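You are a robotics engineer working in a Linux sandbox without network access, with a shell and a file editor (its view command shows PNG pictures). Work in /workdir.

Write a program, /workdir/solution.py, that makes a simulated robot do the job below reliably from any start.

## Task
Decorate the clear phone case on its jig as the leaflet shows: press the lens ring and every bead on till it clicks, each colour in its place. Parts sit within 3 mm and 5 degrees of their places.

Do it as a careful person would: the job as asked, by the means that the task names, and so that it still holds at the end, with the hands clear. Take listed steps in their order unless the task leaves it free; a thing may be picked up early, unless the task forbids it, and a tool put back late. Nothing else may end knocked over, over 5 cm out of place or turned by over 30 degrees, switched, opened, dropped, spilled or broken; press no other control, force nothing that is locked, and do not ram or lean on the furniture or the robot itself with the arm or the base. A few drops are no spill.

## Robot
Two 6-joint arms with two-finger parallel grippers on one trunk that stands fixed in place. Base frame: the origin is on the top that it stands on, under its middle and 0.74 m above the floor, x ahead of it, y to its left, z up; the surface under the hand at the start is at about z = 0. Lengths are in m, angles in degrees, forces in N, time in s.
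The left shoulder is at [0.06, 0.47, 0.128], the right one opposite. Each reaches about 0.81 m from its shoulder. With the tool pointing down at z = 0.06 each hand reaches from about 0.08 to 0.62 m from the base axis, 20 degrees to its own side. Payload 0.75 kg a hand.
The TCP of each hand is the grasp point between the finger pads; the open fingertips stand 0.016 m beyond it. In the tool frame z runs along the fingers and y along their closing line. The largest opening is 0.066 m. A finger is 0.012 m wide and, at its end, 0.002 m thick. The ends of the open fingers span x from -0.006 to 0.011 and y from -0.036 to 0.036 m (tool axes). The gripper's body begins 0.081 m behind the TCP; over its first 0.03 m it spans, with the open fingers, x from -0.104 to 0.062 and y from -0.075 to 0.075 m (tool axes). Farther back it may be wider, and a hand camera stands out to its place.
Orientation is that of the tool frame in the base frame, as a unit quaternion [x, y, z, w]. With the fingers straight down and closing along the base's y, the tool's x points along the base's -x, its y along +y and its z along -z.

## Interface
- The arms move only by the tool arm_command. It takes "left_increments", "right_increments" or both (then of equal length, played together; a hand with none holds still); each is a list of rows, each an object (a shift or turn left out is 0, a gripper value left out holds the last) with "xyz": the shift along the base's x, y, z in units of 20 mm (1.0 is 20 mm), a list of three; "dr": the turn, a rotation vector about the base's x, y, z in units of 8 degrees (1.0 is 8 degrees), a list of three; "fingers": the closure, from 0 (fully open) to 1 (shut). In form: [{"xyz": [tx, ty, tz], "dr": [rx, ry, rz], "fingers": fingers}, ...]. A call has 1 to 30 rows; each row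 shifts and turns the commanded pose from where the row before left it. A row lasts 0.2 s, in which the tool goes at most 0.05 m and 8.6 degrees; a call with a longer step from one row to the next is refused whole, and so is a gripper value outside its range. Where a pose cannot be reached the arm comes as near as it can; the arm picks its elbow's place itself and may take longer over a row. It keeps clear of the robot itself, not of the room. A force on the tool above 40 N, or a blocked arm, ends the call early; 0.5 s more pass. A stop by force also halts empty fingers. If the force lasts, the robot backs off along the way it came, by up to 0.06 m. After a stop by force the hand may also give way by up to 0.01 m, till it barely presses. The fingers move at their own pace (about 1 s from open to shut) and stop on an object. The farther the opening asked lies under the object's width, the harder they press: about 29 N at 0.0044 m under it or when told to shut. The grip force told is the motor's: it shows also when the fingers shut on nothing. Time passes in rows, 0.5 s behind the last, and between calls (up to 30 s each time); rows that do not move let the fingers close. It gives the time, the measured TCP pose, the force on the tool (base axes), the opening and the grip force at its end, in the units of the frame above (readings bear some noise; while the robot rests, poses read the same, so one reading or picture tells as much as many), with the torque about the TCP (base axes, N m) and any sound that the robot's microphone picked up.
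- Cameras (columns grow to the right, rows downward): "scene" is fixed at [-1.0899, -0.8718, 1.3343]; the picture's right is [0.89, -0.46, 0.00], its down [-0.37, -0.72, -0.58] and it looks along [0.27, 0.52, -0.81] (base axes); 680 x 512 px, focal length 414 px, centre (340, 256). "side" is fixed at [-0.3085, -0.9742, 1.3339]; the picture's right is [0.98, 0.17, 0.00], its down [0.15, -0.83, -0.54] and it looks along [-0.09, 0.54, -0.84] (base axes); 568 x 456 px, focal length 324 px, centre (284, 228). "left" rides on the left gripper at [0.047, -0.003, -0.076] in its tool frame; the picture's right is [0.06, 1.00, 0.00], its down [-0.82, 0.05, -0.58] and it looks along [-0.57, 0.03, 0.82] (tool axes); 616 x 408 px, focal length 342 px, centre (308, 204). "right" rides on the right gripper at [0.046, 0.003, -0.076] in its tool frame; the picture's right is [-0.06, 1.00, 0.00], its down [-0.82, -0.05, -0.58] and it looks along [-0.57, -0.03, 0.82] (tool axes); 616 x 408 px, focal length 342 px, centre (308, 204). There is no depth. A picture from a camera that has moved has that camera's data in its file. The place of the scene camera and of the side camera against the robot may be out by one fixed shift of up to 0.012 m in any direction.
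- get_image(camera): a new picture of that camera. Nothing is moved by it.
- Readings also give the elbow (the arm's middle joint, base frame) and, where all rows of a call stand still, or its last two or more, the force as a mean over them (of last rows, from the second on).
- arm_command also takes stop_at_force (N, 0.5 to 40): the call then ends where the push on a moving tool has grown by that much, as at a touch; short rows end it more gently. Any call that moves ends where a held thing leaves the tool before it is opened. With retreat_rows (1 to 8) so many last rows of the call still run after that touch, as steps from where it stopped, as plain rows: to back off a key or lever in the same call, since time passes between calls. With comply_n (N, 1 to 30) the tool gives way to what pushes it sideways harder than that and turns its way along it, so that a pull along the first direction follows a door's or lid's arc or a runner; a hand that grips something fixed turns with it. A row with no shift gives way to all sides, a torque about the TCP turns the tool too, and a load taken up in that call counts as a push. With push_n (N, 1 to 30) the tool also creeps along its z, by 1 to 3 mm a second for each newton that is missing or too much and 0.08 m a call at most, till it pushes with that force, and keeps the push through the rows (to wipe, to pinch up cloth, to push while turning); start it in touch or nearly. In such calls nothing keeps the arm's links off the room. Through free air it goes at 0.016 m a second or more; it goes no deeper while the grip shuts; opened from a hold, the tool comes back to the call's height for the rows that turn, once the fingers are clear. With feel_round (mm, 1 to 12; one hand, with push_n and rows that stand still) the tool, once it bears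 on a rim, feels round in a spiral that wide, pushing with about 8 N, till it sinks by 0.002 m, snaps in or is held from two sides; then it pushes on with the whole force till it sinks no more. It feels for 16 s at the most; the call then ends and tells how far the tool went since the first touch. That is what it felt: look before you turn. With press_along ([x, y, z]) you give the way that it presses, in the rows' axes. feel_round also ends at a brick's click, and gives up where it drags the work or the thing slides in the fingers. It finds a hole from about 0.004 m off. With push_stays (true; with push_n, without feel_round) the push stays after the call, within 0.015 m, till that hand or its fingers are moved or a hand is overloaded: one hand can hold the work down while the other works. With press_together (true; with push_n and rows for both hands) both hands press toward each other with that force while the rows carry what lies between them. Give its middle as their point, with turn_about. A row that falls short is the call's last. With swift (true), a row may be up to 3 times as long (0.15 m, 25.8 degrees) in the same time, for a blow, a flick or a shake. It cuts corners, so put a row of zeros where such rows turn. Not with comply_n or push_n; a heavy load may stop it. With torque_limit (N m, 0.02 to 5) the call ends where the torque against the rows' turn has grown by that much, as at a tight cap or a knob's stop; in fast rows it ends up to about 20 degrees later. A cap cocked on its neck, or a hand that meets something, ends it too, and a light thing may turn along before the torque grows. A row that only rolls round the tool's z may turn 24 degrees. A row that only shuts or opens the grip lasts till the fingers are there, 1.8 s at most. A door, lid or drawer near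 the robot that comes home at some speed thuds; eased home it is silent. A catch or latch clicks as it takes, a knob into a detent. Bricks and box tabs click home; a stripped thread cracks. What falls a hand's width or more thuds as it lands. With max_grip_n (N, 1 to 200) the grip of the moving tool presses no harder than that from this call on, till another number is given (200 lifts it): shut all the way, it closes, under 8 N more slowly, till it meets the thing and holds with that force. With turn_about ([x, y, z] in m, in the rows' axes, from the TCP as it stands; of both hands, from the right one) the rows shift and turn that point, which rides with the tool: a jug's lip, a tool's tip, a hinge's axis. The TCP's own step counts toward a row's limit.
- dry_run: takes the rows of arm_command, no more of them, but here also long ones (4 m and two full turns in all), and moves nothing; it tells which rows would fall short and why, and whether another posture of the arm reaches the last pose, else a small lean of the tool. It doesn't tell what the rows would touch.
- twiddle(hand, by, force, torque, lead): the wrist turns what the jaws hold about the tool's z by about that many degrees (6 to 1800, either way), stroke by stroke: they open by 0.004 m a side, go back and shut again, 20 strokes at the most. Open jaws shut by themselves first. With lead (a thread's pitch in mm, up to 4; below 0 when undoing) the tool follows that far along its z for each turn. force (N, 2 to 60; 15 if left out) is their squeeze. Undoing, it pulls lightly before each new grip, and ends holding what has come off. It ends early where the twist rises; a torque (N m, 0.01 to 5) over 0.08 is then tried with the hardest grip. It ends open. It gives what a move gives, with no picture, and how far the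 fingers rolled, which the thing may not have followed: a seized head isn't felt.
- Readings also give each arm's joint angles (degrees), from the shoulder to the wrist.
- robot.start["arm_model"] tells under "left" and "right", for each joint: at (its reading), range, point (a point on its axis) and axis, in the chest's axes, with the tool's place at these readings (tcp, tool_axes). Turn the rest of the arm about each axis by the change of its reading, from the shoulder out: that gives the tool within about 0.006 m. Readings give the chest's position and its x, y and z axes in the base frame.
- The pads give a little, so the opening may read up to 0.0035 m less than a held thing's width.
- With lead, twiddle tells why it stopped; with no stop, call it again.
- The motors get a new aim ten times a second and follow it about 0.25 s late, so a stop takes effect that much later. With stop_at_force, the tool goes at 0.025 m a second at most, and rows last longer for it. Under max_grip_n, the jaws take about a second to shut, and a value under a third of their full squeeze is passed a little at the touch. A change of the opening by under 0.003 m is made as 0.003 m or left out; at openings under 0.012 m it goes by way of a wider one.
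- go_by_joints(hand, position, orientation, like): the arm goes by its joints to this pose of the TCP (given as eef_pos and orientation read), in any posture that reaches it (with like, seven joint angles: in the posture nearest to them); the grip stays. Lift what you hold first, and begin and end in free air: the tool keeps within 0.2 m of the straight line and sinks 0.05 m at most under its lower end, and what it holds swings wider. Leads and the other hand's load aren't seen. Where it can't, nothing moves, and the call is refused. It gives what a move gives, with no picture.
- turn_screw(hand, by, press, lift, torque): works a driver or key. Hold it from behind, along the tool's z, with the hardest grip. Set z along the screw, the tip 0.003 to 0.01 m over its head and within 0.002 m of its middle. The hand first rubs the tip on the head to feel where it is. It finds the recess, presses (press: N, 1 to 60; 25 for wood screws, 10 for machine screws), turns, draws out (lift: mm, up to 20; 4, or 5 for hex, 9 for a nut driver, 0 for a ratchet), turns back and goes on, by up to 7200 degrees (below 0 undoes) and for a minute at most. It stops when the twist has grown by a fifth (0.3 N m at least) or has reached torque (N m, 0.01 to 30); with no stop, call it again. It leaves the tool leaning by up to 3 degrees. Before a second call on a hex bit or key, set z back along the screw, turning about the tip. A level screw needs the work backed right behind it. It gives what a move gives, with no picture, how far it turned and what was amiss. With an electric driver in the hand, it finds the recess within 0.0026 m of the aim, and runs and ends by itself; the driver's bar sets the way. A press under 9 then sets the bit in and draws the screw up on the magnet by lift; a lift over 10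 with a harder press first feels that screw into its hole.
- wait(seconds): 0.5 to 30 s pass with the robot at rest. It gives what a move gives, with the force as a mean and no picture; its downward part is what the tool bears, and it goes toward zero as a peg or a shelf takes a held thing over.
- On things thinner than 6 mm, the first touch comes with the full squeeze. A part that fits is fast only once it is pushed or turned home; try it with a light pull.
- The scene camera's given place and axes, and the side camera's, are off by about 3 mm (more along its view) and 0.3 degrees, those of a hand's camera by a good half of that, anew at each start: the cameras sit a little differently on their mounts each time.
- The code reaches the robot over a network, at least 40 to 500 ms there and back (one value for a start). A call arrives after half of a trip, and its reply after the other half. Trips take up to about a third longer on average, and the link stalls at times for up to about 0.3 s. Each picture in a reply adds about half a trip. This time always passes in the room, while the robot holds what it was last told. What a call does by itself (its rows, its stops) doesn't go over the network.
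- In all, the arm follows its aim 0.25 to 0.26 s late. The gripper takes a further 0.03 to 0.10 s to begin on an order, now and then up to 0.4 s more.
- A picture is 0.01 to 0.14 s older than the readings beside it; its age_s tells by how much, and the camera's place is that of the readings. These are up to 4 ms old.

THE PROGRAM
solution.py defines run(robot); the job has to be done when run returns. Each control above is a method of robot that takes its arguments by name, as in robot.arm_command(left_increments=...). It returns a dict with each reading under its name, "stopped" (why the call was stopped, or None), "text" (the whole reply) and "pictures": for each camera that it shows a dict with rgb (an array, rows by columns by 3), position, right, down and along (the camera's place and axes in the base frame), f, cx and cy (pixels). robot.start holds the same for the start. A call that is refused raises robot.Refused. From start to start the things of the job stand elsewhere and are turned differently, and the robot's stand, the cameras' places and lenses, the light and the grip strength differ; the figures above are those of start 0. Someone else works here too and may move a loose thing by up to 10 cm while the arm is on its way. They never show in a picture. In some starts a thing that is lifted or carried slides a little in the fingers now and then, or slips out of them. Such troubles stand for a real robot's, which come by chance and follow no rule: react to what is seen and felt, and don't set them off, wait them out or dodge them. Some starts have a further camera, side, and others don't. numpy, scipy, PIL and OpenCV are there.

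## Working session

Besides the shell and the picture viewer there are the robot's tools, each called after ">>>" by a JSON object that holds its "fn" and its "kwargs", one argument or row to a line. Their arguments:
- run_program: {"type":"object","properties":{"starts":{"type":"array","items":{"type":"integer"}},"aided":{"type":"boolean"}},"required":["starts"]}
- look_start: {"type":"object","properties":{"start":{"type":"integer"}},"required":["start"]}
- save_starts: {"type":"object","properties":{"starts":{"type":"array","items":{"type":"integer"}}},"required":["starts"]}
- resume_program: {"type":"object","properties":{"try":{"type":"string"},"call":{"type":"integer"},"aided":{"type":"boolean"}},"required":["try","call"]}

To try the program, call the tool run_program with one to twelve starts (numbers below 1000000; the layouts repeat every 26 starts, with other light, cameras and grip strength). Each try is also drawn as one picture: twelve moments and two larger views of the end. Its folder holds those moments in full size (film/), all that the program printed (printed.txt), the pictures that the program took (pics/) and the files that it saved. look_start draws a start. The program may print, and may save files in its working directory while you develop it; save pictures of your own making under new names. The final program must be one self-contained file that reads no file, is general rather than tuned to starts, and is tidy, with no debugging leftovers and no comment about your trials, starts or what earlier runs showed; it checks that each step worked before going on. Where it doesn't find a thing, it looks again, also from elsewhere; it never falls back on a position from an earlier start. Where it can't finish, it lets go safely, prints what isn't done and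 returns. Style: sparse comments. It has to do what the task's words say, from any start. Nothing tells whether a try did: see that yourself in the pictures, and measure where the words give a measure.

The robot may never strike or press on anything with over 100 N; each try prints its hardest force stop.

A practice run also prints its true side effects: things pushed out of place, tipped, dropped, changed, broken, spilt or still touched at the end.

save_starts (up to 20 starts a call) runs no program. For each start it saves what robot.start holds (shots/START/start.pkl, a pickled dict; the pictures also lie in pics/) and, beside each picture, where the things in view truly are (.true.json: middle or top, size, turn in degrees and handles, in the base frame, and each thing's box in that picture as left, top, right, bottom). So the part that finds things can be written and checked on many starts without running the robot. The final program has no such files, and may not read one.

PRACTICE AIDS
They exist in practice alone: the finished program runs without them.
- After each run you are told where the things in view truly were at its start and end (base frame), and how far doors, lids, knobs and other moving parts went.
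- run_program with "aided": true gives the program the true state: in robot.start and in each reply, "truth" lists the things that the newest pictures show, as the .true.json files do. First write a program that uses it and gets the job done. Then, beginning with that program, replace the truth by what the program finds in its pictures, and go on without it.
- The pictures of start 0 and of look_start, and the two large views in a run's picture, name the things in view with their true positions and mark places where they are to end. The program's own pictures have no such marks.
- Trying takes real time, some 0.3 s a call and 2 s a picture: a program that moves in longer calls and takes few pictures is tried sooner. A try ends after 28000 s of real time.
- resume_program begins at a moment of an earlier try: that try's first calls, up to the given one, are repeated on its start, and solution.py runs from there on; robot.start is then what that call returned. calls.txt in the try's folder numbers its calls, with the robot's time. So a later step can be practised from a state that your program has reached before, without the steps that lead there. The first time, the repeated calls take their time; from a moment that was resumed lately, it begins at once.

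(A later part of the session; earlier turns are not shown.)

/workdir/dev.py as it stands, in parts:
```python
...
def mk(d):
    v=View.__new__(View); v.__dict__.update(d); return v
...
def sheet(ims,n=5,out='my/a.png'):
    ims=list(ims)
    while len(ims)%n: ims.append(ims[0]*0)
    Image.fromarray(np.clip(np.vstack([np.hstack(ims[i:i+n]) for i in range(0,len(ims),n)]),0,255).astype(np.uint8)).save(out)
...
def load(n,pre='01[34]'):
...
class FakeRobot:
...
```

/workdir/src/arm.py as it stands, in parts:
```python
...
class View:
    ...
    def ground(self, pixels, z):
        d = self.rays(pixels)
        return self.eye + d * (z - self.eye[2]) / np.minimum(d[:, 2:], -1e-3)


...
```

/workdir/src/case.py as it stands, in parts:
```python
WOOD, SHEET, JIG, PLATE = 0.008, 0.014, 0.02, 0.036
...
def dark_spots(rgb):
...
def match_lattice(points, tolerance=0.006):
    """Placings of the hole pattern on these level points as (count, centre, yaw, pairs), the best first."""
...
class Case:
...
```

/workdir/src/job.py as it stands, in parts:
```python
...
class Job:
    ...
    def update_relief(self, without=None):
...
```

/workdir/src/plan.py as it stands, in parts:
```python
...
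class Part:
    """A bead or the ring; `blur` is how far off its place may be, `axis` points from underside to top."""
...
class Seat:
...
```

>>> {"fn": "run_program", "kwargs": {
  "starts": [7,12,17,18],
  "aided": true
}}

```text
start 7: the program ran to its end; ended at 422 s after 254 calls; force stops 0; side effects: none; picture: runs/015_start7/film.png
truly, at the start (base frame, m): lens ring middle [0.431, -0.206, 0.012], turned 61.0 degrees; green bead middle [0.373, -0.349, 0.007], turned 134.0 degrees; green bead middle [0.387, 0.132, 0.015], turned -48.0 degrees; red bead middle [0.341, 0.049, 0.008], turned 0.0 degrees; green bead middle [0.352, 0.201, 0.019], turned -90.0 degrees; yellow bead middle [0.305, -0.147, 0.019], turned -90.0 degrees; red bead middle [0.421, 0.111, 0.015], turned 79.0 degrees; green bead middle [0.402, 0.17, 0.015], turned 29.0 degrees; bead phone case middle [0.328, -0.02, 0.029], turned -90.0 degrees; left bead board middle [0.33, 0.153, 0.007], turned -90.0 degrees; case jig middle [0.328, -0.02, 0.015], turned -90.0 degrees; right bead board middle [0.328, -0.195, 0.007], turned -90.0 degrees; bead case leaflet middle [0.591, 0.07, 0.133], turned -86.0 degrees
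truly, at the end (base frame, m): lens ring middle [0.385, -0.001, 0.036], turned 72.0 degrees; green bead middle [0.373, -0.349, 0.007], turned 134.0 degrees; red bead middle [0.197, 0.095, 0.007], turned -3.0 degrees; yellow bead middle [0.235, 0.146, 0.015], turned -99.0 degrees; yellow bead middle [0.209, 0.187, 0.007], turned 47.0 degrees; green bead middle [0.387, 0.132, 0.015], turned -48.0 degrees; red bead middle [0.341, 0.049, 0.008], turned 0.0 degrees; green bead middle [0.352, 0.201, 0.019], turned -90.0 degrees; yellow bead middle [0.22, 0.233, 0.007], turned 37.0 degrees; red bead middle [0.421, 0.111, 0.015], turned 79.0 degrees; green bead middle [0.402, 0.17, 0.015], turned 29.0 degrees; denim shorts middle [0.297, 0.564, 0.033], its own corners (two of the hem, then the upper outer ends) [[0.287, 0.518, 0.001], [0.417, 0.527, 0.001], [0.415, 0.632, 0.006], [0.267, 0.657, 0.002]], the middle of its top edge [0.373, 0.584, 0.001], 18% lying open; yellow backdrop cloth middle [0.332, -0.657, 0.027], its own corners [[0.269, -0.553, 0.001], [0.334, -0.614, 0.001], [0.393, -0.711, 0.029], [0.372, -0.604, 0.017]], 18% lying open; right bead board middle [0.327, -0.196, 0.007], turned -90.0 degrees; cloth tray middle [0.138, -0.47, -0.125], turned -90.0 degrees; left bead board middle [0.33, 0.153, 0.007], turned -90.0 degrees

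start 12: the program ran to its end; ended at 39 s after 35 calls; force stops 0; side effects: none; picture: runs/015_start12/film.png
truly, at the start (base frame, m): lens ring middle [0.388, -0.237, 0.013], turned -75.0 degrees; purple bead middle [0.331, -0.154, 0.007], turned 105.0 degrees; yellow bead middle [0.412, -0.185, 0.015], turned 53.0 degrees; green bead middle [0.423, -0.284, 0.015], turned -99.0 degrees; blue bead middle [0.381, -0.145, 0.007], turned 98.0 degrees; green bead middle [0.305, 0.105, 0.019], turned -90.0 degrees; red bead middle [0.415, 0.132, 0.015], turned 7.0 degrees; green bead middle [0.387, 0.145, 0.015], turned -77.0 degrees; red bead middle [0.401, 0.057, 0.015], turned 135.0 degrees; green bead middle [0.381, 0.192, 0.009], turned 167.0 degrees; bead phone case middle [0.328, -0.07, 0.029], turned -90.0 degrees; left bead board middle [0.328, 0.105, 0.007], turned -90.0 degrees; right bead board middle [0.328, -0.245, 0.007], turned -90.0 degrees; case jig middle [0.328, -0.07, 0.015], turned -90.0 degrees; bead case leaflet middle [0.586, 0.003, 0.133], turned -89.0 degrees; lens board middle [0.098, 0.085, -0.136], turned -90.0 degrees
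truly, at the end (base frame, m): lens ring middle [0.388, -0.237, 0.013], turned -75.0 degrees; purple bead middle [0.331, -0.154, 0.007], turned 105.0 degrees; yellow bead middle [0.412, -0.185, 0.015], turned 53.0 degrees; blue bead middle [0.381, -0.145, 0.007], turned 98.0 degrees; yellow bead middle [0.19, 0.057, 0.007], turned -74.0 degrees; green bead middle [0.305, 0.105, 0.019], turned -90.0 degrees; red bead middle [0.415, 0.132, 0.015], turned 7.0 degrees; green bead middle [0.387, 0.145, 0.015], turned -77.0 degrees; red bead middle [0.401, 0.057, 0.015], turned 135.0 degrees; green bead middle [0.381, 0.192, 0.009], turned 167.0 degrees; left bead board middle [0.328, 0.105, 0.007], turned -90.0 degrees; denim shorts middle [0.297, 0.514, 0.033], its own corners (two of the hem, then the upper outer ends) [[0.287, 0.468, 0.001], [0.417, 0.477, 0.001], [0.416, 0.582, 0.006], [0.267, 0.607, 0.002]], the middle of its top edge [0.373, 0.534, 0.001], 18% lying open; bead phone case middle [0.328, -0.07, 0.029], turned -90.0 degrees; case jig middle [0.328, -0.07, 0.015], turned -90.0 degrees; bead case leaflet middle [0.586, 0.003, 0.133], turned -89.0 degrees; lens board middle [0.098, 0.085, -0.136], turned -90.0 degrees

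start 17: the program ran to its end; ended at 394 s after 207 calls; force stops 0; side effects: none; picture: runs/015_start17/film.png
truly, at the start (base frame, m): lens ring middle [0.4, -0.245, 0.013], turned -90.0 degrees; purple bead middle [0.269, -0.328, 0.007], turned 84.0 degrees; green bead middle [0.402, -0.192, 0.015], turned 1.0 degrees; blue bead middle [0.26, -0.245, 0.019], turned -90.0 degrees; green bead middle [0.39, 0.124, 0.015], turned 123.0 degrees; red bead middle [0.427, 0.13, 0.015], turned 143.0 degrees; yellow bead middle [0.368, -0.149, 0.007], turned 142.0 degrees; red bead middle [0.452, 0.037, 0.007], turned 150.0 degrees; green bead middle [0.33, 0.199, 0.007], turned 68.0 degrees; left bead board middle [0.328, 0.105, 0.007], turned -90.0 degrees; bead phone case middle [0.328, -0.07, 0.029], turned -90.0 degrees; case jig middle [0.328, -0.07, 0.015], turned -90.0 degrees; right bead board middle [0.328, -0.245, 0.007], turned -90.0 degrees; bead case leaflet middle [0.586, -0.039, 0.133], turned -85.0 degrees
truly, at the end (base frame, m): lens ring middle [0.385, -0.051, 0.036], turned 135.0 degrees; red bead middle [0.202, 0.084, 0.007], turned 54.0 degrees; yellow bead middle [0.18, 0.09, 0.007], turned -32.0 degrees; yellow bead middle [0.18, 0.151, 0.007], turned 89.0 degrees; green bead middle [0.39, 0.124, 0.015], turned 123.0 degrees; red bead middle [0.427, 0.13, 0.015], turned 143.0 degrees; green bead middle [0.26, 0.205, 0.007], turned 56.0 degrees; yellow bead middle [0.218, 0.187, 0.007], turned 88.0 degrees; red bead middle [0.452, 0.037, 0.007], turned 150.0 degrees; green bead middle [0.33, 0.199, 0.007], turned 68.0 degrees; denim shorts middle [0.297, 0.514, 0.033], its own corners (two of the hem, then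 the upper outer ends) [[0.287, 0.468, 0.001], [0.417, 0.477, 0.001], [0.415, 0.582, 0.006], [0.267, 0.607, 0.002]], the middle of its top edge [0.373, 0.534, 0.001], 18% lying open; yellow backdrop cloth middle [0.332, -0.708, 0.027], its own corners [[0.269, -0.603, 0.001], [0.334, -0.664, 0.001], [0.393, -0.761, 0.029], [0.371, -0.654, 0.017]], 18% lying open; right bead board middle [0.328, -0.245, 0.007], turned -90.0 degrees

start 18: the program ran to its end; ended at 643 s after 314 calls; force stops 0; side effects: none; picture: runs/015_start18/film.png
truly, at the start (base frame, m): lens ring middle [0.418, -0.1, 0.013], turned 141.0 degrees; green bead middle [0.317, -0.239, 0.007], turned 59.0 degrees; blue bead middle [0.304, -0.006, 0.007], turned 67.0 degrees; green bead middle [0.302, 0.345, 0.007], turned -94.0 degrees; red bead middle [0.446, 0.29, 0.007], turned 169.0 degrees; green bead middle [0.366, 0.339, 0.007], turned -116.0 degrees; yellow bead middle [0.417, -0.041, 0.015], turned -45.0 degrees; yellow bead middle [0.412, 0.183, 0.015], turned -80.0 degrees; red bead middle [0.378, 0.278, 0.015], turned 153.0 degrees; green bead middle [0.417, 0.22, 0.015], turned 121.0 degrees; bead phone case middle [0.328, 0.08, 0.029], turned -90.0 degrees; right bead board middle [0.328, -0.095, 0.007], turned -90.0 degrees; case jig middle [0.328, 0.08, 0.015], turned -90.0 degrees; left bead board middle [0.328, 0.255, 0.007], turned -90.0 degrees; bead case leaflet middle [0.586, 0.102, 0.133], turned -91.0 degrees
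truly, at the end (base frame, m): lens ring middle [0.385, 0.099, 0.036], turned -145.0 degrees; purple bead middle [0.384, 0.055, 0.041], turned 121.0 degrees; yellow bead middle [0.216, -0.151, 0.007], turned 44.0 degrees; green bead middle [0.317, -0.239, 0.007], turned 59.0 degrees; green bead middle [0.22, -0.068, 0.007], turned 3.0 degrees; green bead middle [0.358, 0.055, 0.041], turned -108.0 degrees; yellow bead middle [0.419, -0.04, 0.015], turned -45.0 degrees; yellow backdrop cloth middle [0.332, -0.558, 0.027], its own corners [[0.269, -0.453, 0.001], [0.334, -0.514, 0.001], [0.393, -0.611, 0.029], [0.371, -0.504, 0.017]], 18% lying open; denim shorts middle [0.297, 0.664, 0.033], its own corners (two of the hem, then the upper outer ends) [[0.287, 0.618, 0.001], [0.417, 0.627, 0.001], [0.415, 0.732, 0.006], [0.267, 0.757, 0.002]], the middle of its top edge [0.373, 0.684, 0.001], 18% lying open; left bead board middle [0.328, 0.255, 0.007], turned -90.0 degrees
truly, parts that move: brown carton back bottom flap turns from 90 (shut) to 0 (open) degrees: 0 at the start, 0 to 0 on the way, 0 at the end
yellow bead 2 from the lens end: the left arm stopped short
green bead 3 from the lens end: the part is not where it was seen
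```

```bash
cd /workdir && for n in 7 12 18; do cut -c1-190 runs/015_start$n/log.txt; done
```

```text
  21   38   30 cal right [0.3 0.1 0.2 0.2 0.1 0.1 0.3 0.2 0.1] [ 0.   0.4 -0.  -3.3  0.5  0.5] [ 0.   0.  -0.5]
  52   86   69 cal left [0.1 0.3 0.1 0.2 0.2 0.1 0.1 0.2 0.3] [-1.5 -0.5  0.3  1.8 -0.6 -1.6] [13.9 -5.5 -0.4]
  64  101   85 prepared rpygrgybygrgyyrg bl[-127  -85    6] re[-130  114    6] ye[ -23 -127   20] ye[-36 -71   6] gr[ -98 -158   14] pu[-111 -244    6] re[13 68  6] gr[  44 -328    6] ri[ 10
  64  101   85 == the lens ring
  71  124  101  inspect right [ 102.2 -185.7   11.1] [26.6 -0.8]  v32:0.99/27 v33:0.81/26 v34:0.76/27 err [-0.8  0.3 -0.9] tilt 27
  71  124  101  pick right att [-0.8 -2.6] 45 cost 1.5 [33. 29. 88.  5. 65. 33.]
  75  131  106    settle 0 [-0.7 -0.   2.2] 0.3
  77  133  107    settle 2 [0.1 0.5 0.1] 0.3
  78  134  109   forget ring [ 102.2 -185.8   11.2]  v32:0.99/27 v33:0.81/26 v34:0.76/27 v35 0.91 [ 0.  -0.1  0.1]
  79  137  112   held [ 6.2  0.  17. ] [23.6  0. ] w 0.033
  81  140  118   grip v36 [ 6.5  0.  17.1] [23.3  0.4] [0.77, 0.55, 0.25, 0.44, 0.7, 0.15] att [14.6 23.5] err [ 0.1 -0.1  0.2] tilt 0
  85  145  124    settle 3 [-0.1 -0.   0.3] 0.2
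  86  149  131    wiggle 0.0012 [-0.2  1.8  3.2] 0.033
  92  154  139    settle 5 [0.5 0.2 0. ] 0.3
  93  158  147    wiggle 0.002 [1.1 0.6 0.9] 0.033
  97  164  158    press 17 [58.3 19.4 31.4]
 104  175  169   sits the lens ring True v38 0.89 [-0.2  0.3  1.6] 2
 108  184  175    settle 2 [ 0.5 -0.3  0.9] 0.1
 111  189  183    ! None ['heard: snap']
 112  190  184    press 18 [58.6 20.4 40.5]
 113  192  186 == purple bead 1 from the lens end
 117  201  194  inspect right [-110.3 -244.4    6.7] [ 90.  -15.6]  v39:0.89/88 v40:0.70/89 err [-0.4  0.2 -0.3] tilt 90
 117  201  195  PINCH 7.0
 117  201  195  pick right att [180.  -0.] 25 cost None [  52.   -4.  138.    4.   45. -129.]
 125  217  207    settle 3 [-0.2 -0.5 -1. ] 0.2
 130  221  209    settle 5 [-0.1 -0.2 -0.4] 0.1
 131  223  211   forget purple [-110.2 -244.2    6.8]  v39:0.89/88 v40:0.70/89 v41 0.49 [0.  0.2 0.1]
 132  225  212   held [-1.6 -0.9 12.6] [  90.2 -164.4] w 0.0138
 140  236  225    settle 6 [-0.2 -0.4 -0.8] 0.1
 142  239  227  laid [-193.  -115.9    6.4] [90.3 14.4]
 147  246  233  inspect right [-192.7 -115.3    6.8] [90.  14.5]  v42:0.92/88 v43:0.78/89 err [ 0.2  0.1 -0.2] tilt 90
 147  246  233  pick right att [ 14.5 -36. ] 24 cost 2.2 [ 61.  26. 104.  29.  78.  34.]
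 152  256  240    settle 1 [1.2 0.8 3.6] 0.4
 154  257  241    settle 2 [-0.3  0.4 -0.4] 0.7
 155  259  242   forget purple [-193.  -115.3    7. ]  v42:0.92/88 v43:0.78/89 v44 0.71 [-0.3  0.   0.2]
 156  260  244   held [ 9.   0.  16.8] [53.6  0. ] w 0.0126
 158  266  251   grip v45 [ 9.2  0.1 16.5] [53.   0.3] [0.59, 0.4, 0.49, 0.25, 0.59, 0.04] att [-45.3  53.4] err [0.6 0.2 0.5] tilt 1
 166  274  259    settle 7 [ 0.1 -0.3 -0.1] 0.3
 167  278  266    wiggle 0.0012 [0.2 0.1 1. ] 0.0126
 169  281  271    ! None ['heard: snap']
 170  282  272    press 13 [ 56.1 -24.4  36. ]
 173  286  277 == yellow bead 2 from the lens end
 180  300  289  inspect right [ -24.  -126.8   20.9] [0. 0.]  v46:0.91/0 v47:0.70/0 v48:0.73/0 err [ 0.1  0.2 -0.3] tilt 0
 180  300  291  pick right att [-15.  -0.] 24 cost 1.0 [ 51.  18. 104.   4.  57.  66.]
 187  312  299    settle 3 [-0.6 -0.2 -0. ] 0.3
 188  312  299    settle 1 [-0.3 -0.1 -0.3] 0.4
 189  314  301   forget yellow [ -23.8 -126.9   20.8]  v46:0.91/0 v47:0.70/0 v48:0.73/0 v49 0.55 [ 0.2 -0.1 -0.1]
 190  316  303   held [ 3.   0.  15.9] [0.2 0. ] w 0.0123
 192  319  307   grip v50 [ 3.4  0.2 16.1] [  0.4 128.6] [0.26, 0.22, 0.16, 0.14, 0.21, 0.01] att [-15.2   0.2] err [ 0.4  0.6 -0. ] tilt 0
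 197  325  313    settle 4 [-0.2  0.1 -0.6] 0.2
 198  329  320    wiggle 0.0012 [0.4 1.1 1.2] 0.0123
 199  331  323    ! None ['heard: snap']
 200  332  325    press 8 [29.7 25.3 36.2]
 203  337  329 == green bead 3 from the lens end
 207  346  337  inspect right [ -97.6 -160.2   14.7] [ 90.  -36.7]  v51:0.81/59 v52:0.74/90 err [-0.4  0.1 -0.3] tilt 90
 207  346  338  PINCH 6.8
 207  346  338  pick right att [-0. -0.] 26 cost None [ 58.   8. 121.   4.  50.  57.]
 211  353  343    settle 0 [ 0.  -0.7  0.1] 0.6
 214  356  345    settle 3 [ 0.4 -0.4 -0.6] 0.4
 215  358  346   forget green [ -97.9 -160.7   14.7]  v51:0.81/59 v52:0.74/90 v53 0.73 [-0.2 -0.5 -0. ]
 216  359  348   held [ 9.1  3.9 11. ] [90.2 36.6] w 0.015
 221  367  356    settle 3 [1.  1.  0.3] 0.3
 223  370  358  laid [-191.8 -114.4    7.5] [90.  -6.6]
 228  378  365  inspect right [-191.2 -114.7    6.7] [90.  -3.9]  v54:0.90/90 v55:0.67/90 err [-0.5  0.4 -0.3] tilt 90
 228  378  365  pick right att [ -3.9 -36. ] 24 cost 2.2 [ 57.  22. 112.  37.  69.  42.]
 232  385  370    settle 0 [1.1 0.4 2.5] 0.3
 237  389  373    settle 5 [ 0.4 -0.7 -0.5] 0.1
 238  391  375   forget green [-191.1 -114.8    6.6]  v54:0.90/90 v55:0.67/90 v56 0.86 [ 0.1 -0.1 -0. ]
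 239  393  377   held [ 9.9  0.  17.3] [54.1  0. ] w 0.0126
 241  398  383   grip v57 [10.1 -0.1 17.2] [53.8 -0.6] [0.52, 0.37, 0.48, 0.31, 0.53, 0.07] att [-45.1  54. ] err [ 0.4  0.2 -0.3] tilt 0
 247  404  389    settle 5 [ 0.3 -0.1 -1.2] 0.3
 248  408  397    wiggle 0.0012 [ 0.9 -0.3  1.1] 0.0126
 249  410  400    ! None ['heard: snap']
 250  411  402    press 8 [ 30.5 -25.   35.8]
 254  422  410 END ++++
  35   39   33    TROUBLE prepare the phone case is not to be seen
  35   39   33 Traceback (most recent call last):
  File "solution.py", line 1442, in run
    try: _run(spy)
         ~~~~^^^^^
  File "solution.py", line 1365, in run
    job.prepare()
    ~~~~~~~~~~~^^
  File "solution.py", line 1401, in g
    try: r=f(*a,**k)
           ~^^^^^^^^
  File "solution.py", line 1401, in g
    try: r=f(*a,**k)
           ~^^^^^^^^
  File "solution.py", line 1093, in prepare
    self.case = self.case or self.find_case()
                             ~~~~~~~~~~~~~~^^
  File "solution.py", line 1039, in find_case
    raise Trouble("the phone case is not to be seen")
<run_path>.Trouble: the phone case is not to be seen

  35   39   33 END 
  35   71   55 cal right [0.2 0.2 0.3 0.3 0.3 0.2 0.2 0.3 0.2] [-0.  -0.2 -0.1 -1.4  0.6  0.1] [ 0.   0.  -2.3]
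  66  131  100 cal left [0.1 0.2 0.2 0.1 0.1 0.2 0.1 0.2 0.1] [-1.6 -0.2  0.4  3.  -0.4  2.4] [ 7.2 -2.9 -0.6]
  78  150  119 prepared rpygrgybygrgyyrg ye[-109 -232    6] gr[  -8 -319    6] gr[-107 -148    6] bl[-22 -85   6] pu[-64 -91   6] re[-137  123    6] ye[-49  91   6] ye[  88 -120   14] ri[  9
  78  150  119 == the lens ring
  85  175  137  inspect right [  90.7 -179.8   12.6] [0. 0.]  v39:0.97/5 v40:0.92/0 v41:0.84/0 err [ 0.7  0.2 -0.4] tilt 0
  85  175  138  pick right att [-60.  36.] 45 cost 2.3 [ 58.  51.  55. -30.  92. 121.]
  91  190  147    settle 2 [ 0.   0.8 -0.4] 0.4
  93  192  148    settle 2 [-0.1  0.4  0.5] 0.3
  94  194  150   forget ring [  91.6 -179.7   12.8]  v39:0.97/5 v40:0.92/0 v41:0.84/0 v42 0.88 [0.9 0.1 0.3]
  95  196  153   held [ 7.4  0.  16.9] [36.1  0. ] w 0.0333
  97  201  159   grip v43 [ 7.4  0.2 16.8] [36.2  1.1] [0.61, 0.43, 0.37, 0.41, 0.59, 0.1] att [15.  36.1] err [0.1 1.1 0.2] tilt 0
 103  210  170    settle 5 [ 0.3 -0.4 -1.2] 0.8
 104  214  177    wiggle 0.0012 [1.2 0.4 1.5] 0.0333
 108  220  189    press 17 [58.6 19.4 32.2]
 116  242  207   sits the lens ring True v45 0.89 [0.1 0.4 1.6] 1
 124  259  218    settle 5 [ 0.2  0.1 -0.5] 0.3
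 128  267  230    ! None ['heard: snap']
 129  268  232    press 23 [57.3 20.3 40.3]
 131  272  235 == purple bead 1 from the lens end
 135  280  242  inspect left [-63.5 -91.7   6.8] [ 90.  -21.2]  v46:0.87/87 v47:0.73/88 err [ 0.3  0.1 -0.2] tilt 90
 135  280  243  PINCH 10.6
 135  280  243  pick left att [90. -0.] 23 cost None [ -66.   39.   71.   -3.   70. -160.]
 142  298  254    settle 2 [-0.3 -0.2  1.3] 0.7
 147  304  258    settle 5 [0.1 0.3 0.5] 0.4
 148  305  260   forget purple [-63.5 -91.9   7. ]  v46:0.87/87 v47:0.73/88 v48 0.72 [ 0.1 -0.2  0.1]
 149  308  262   held [ 2.2  3.8 14.7] [ 89.6 111.2] w 0.0168
 151  314  270    settle 0 [0.8 1.  0.6] 0.8
 153  318  273  laid [-190.6   62.2    7.8] [ 90.5 -81.2]
 158  326  279  inspect left [-191.2   62.1    6.6] [ 90.  -83.8]  v49:0.92/84 v50:0.83/89 err [-0.5  0.3 -0.4] tilt 90
 158  326  280  pick left att [-83.8 -30. ] 24 cost 2.1 [-77.  29.  96.  -1.  85.   2.]
 163  340  289    settle 0 [ 1.  -0.1  0.7] 0.6
 169  346  293    settle 6 [-0.3  0.2 -0.7] 0.2
 170  348  295   forget purple [-191.    62.1    6.7]  v49:0.92/84 v50:0.83/89 v51 0.88 [ 0.2 -0.   0.1]
 171  350  297   held [ 9.4  0.  16.4] [60.1  0. ] w 0.0126
 173  356  304   grip v52 [10.   0.1 15.2] [59.6 -1. ] [0.58, 0.34, 0.46, 0.2, 0.62, 0.06] att [30.3 59.8] err [-1.4 -0.9  0.1] tilt 1
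 177  362  309    settle 3 [ 0.3 -0.4  0.9] 0.5
 178  366  316    wiggle 0.0012 [-0.5 -0.1  1.5] 0.0126
 182  373  327    press 17 [ 55.3 -25.   36.2]
 188  384  337   sits purple bead 1 from the lens end True v54 0.72 [0.6 0.4 2.2] 2
 195  401  348    settle 4 [-0.1  0.3  0.4] 0.7
 198  407  357    ! None ['heard: snap']
 199  409  359    press 18 [ 55.6 -24.8  50.3]
 201  412  363 == yellow bead 2 from the lens end
 205  420  370  inspect left [-136.8  178.6    6.6] [ 90.  146.5]  v55:0.90/91 v56:0.83/92 err [ 0.1 -0.6 -0.4] tilt 90
 205  420  370  pick left att [146.5 -30. ] 24 cost 3.1 [-74. -15. 159.  55.  24.  83.]
 208  431  376    ! None ["left hand out of reach, approached as far as the arm can: row 1 (row 1: the arm would meet the robot's body; short by 0.009 m and 2.0 degrees)"]
 208  431  376    TROUBLE pick the left arm stopped short
 213  440  383  inspect left [-50.3  92.3   6.6] [ 90.  132.4]  v57:0.93/91 v58:0.87/90 err [ 0.3 -0.4 -0.4] tilt 90
 213  440  383  PINCH 7.9
 213  440  383  pick left att [-90.  -0.] 26 cost None [-53.  15. 112.  -3.  53.  33.]
 219  454  393    settle 2 [-1.   0.  -0.6] 0.6
 229  465  401    settle 10 [ 0.8 -0.5  1.5] 0.2
 230  467  402   forget yellow [-50.2  92.4   6.7]  v57:0.93/91 v58:0.87/90 v59 0.82 [0.1 0.1 0.1]
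 231  470  404   held [ 1.2  2.6 13.5] [ 90.  137.6] w 0.0154
 234  479  414    settle 1 [-0.5  0.1  0. ] 0.9
 236  483  416  laid [-191.8   61.3    7.2] [ 90.7 -77.7]
 241  491  423  inspect left [-192.6   62.1    6.6] [ 90.  -78.7]  v60:0.92/86 v61:0.89/89 err [-0.1  0.3 -0.4] tilt 90
 241  491  423  pick left att [-78.7 -42. ] 24 cost 2.1 [-76.  38.  86.  -3.  99.  -2.]
 248  508  433    settle 2 [ 0.4 -1.1  2.2] 0.1
 250  510  434    settle 2 [-0.4  0.  -0.4] 0.2
 251  512  436   forget yellow [-192.5   61.7    6.5]  v60:0.92/86 v61:0.89/89 v62 0.85 [ 0.1 -0.4 -0.1]
 252  514  438   held [ 9.1 -0.  17.1] [48. -0.] w 0.0126
 254  519  444   grip v63 [ 9.4  0.2 17.1] [47.7 -0.5] [0.53, 0.37, 0.46, 0.27, 0.5, 0.08] att [-164.3   48.3] err [1.  0.2 0.2] tilt 1
 259  527  451    settle 4 [-0.4 -0.1  0.2] 0.5
 260  531  456    wiggle 0.0012 [-0.9 -0.   4.5] 0.0126
 264  536  461    settle 3 [ 0.2  0.1 -0.4] 0.5
 265  540  467    wiggle 0.002 [-1.2 -2.2  4.6] 0.0126
 267  543  470    settle 1 [0.2 0.3 1.2] 0.2
 268  547  476    wiggle 0.002 [-1.4 -0.8  4.5] 0.0126
 271  551  481   grip v64 [ 9.4  0.2 16.8] [48.  -1.2] [0.51, 0.33, 0.44, 0.26, 0.07, 0.08] att [-165.5   47.6] err [ 1.3  0.3 -0.1] tilt 1
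 273  554  484    settle 1 [ 0.1  0.  -0.1] 0.3
 274  559  490    wiggle 0.002 [-0.8 -1.6  4.7] 0.0126
 278  564  498    settle 3 [-0.3  0.1 -1. ] 0.2
 279  568  505    wiggle 0.003 [ 0.9 -1.   1.3] 0.0126
 280  570  509    ! None ['heard: snap']
 281  571  511    press 8 [31.1 24.5 36.2]
 284  577  517 == green bead 3 from the lens end
 288  586  527   forget green [-28.9 268.    6.7]  v65:0.87/89 v66:0.79/88 v66 0.23 [ 3.8 -2.9 -1. ]
 288  586  527    TROUBLE inspect the part is not where it was seen
 292  595  535  inspect left [-24.3 265.4   6.6] [90.  -4.7]  v67:0.74/88 v68:0.71/91 err [-0.5  0.6 -0.4] tilt 90
 292  595  535  pick left att [ -4.7 -24. ] 19 cost 5.6 [-20.  15. 117. -10.  71. -16.]
 296  604  542    settle 0 [0.4 0.5 3.8] 0.9
 298  606  543    settle 2 [0.2 0.5 0.6] 1.0
 299  608  545   forget green [-24.3 265.    6.6]  v67:0.74/88 v68:0.71/91 v69 0.88 [-0.  -0.5  0. ]
 300  610  548   held [ 9.4 -0.  16.7] [65.7 -0. ] w 0.0126
 302  616  557   grip v70 [ 9.6  0.3 16.5] [64.3 -0. ] [0.46, 0.37, 0.42, 0.3, 0.47, 0.08] att [-89.5  65.7] err [-0.1  1.4 -0.1] tilt 0
 308  625  567    settle 5 [ 0.5 -0.3  0.3] 1.3
 309  629  578    wiggle 0.0012 [0.9 0.1 1. ] 0.0126
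 310  631  582    ! None ['heard: snap']
 311  632  585    press 8 [ 30.6 -24.3  35.4]
 314  643  598 END ++++
```

```bash
cd /workdir && cat >> dev.py <<'E'
def view(run,n):
    d=pickle.load(open(f'/workdir/runs/{run}/views/{n}.pkl','rb')); v=mk(d); v.raw=cv2.imdecode(v.raw,1); v.rgb=np.minimum(v.raw*v.balance,255*v.balance.min()).astype(np.float32); return v
def state(run,tag):
    d=pickle.load(open(f'/workdir/runs/{run}/views/state_{tag}.pkl','rb')); J=Job(FakeRobot(0)); J.case=Case(d['case'][:2],d['case'][2])
    for a in J.arms: a.cal=d['cals'][a.name]; a.shoulder,a.mount,a.mount_axes=d['sh'][a.name]
    J.bench.heights=(cv2.imdecode(d['heights'],-1)/10000).astype(np.float32); J.bench.tall=cv2.imdecode(d['tall'],-1)
    def P(x): p=Part.__new__(Part); p.__dict__.update(x); return p
    J.loose=[P(x) for x in d['loose']]
    for x,f,c in d['seats']: s=Seat(x['kind'],P(x).base,''); s.filled,s.clicked=f,c; J.seats.append(s)
    J.true=d['true']; J.update_relief(); return J
def views(run,ns,cols=3,k=.7): sheet([cv2.putText(cv2.resize(view(run,n).raw[::-1,::-1].copy(),None,fx=k,fy=k,interpolation=cv2.INTER_AREA),str(n),(5,20),0,.7,(255,0,255),2) for n in ns],cols)
E
cat > z19.py <<'E'
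from dev import *
for n in range(1,13):
    v=view('015_start12',n); s=dark_spots(v.rgb); m=match_lattice(v.ground(s,PLATE)); print(n,len(s),m and m[0][:3])
views('015_start12',range(1,7))
E
python3 z19.py
```

```text
1 24 (14, array([ 0.32, -0.07]), np.float64(-0.015773572301505983))
2 17 (14, array([ 0.32, -0.07]), np.float64(-0.026365428419984557))
3 17 (14, array([ 0.32, -0.07]), np.float64(-0.027757181778691825))
4 17 (14, array([ 0.32, -0.07]), np.float64(-0.02690248040826513))
5 19 (10, array([ 0.33, -0.07]), np.float64(-0.033774147125344864))
6 16 (13, array([ 0.32, -0.07]), np.float64(-0.025944491755326465))
7 17 (14, array([ 0.32, -0.07]), np.float64(-0.02690769237165448))
8 17 (14, array([ 0.32, -0.07]), np.float64(-0.026846260658039738))
9 18 (9, array([ 0.32, -0.07]), np.float64(-0.00025049321173361275))
10 17 (14, array([ 0.32, -0.07]), np.float64(-0.02805761122096154))
11 17 (14, array([ 0.32, -0.07]), np.float64(-0.027796415334021305))
12 17 (14, array([ 0.32, -0.07]), np.float64(-0.028649151143962256))
```

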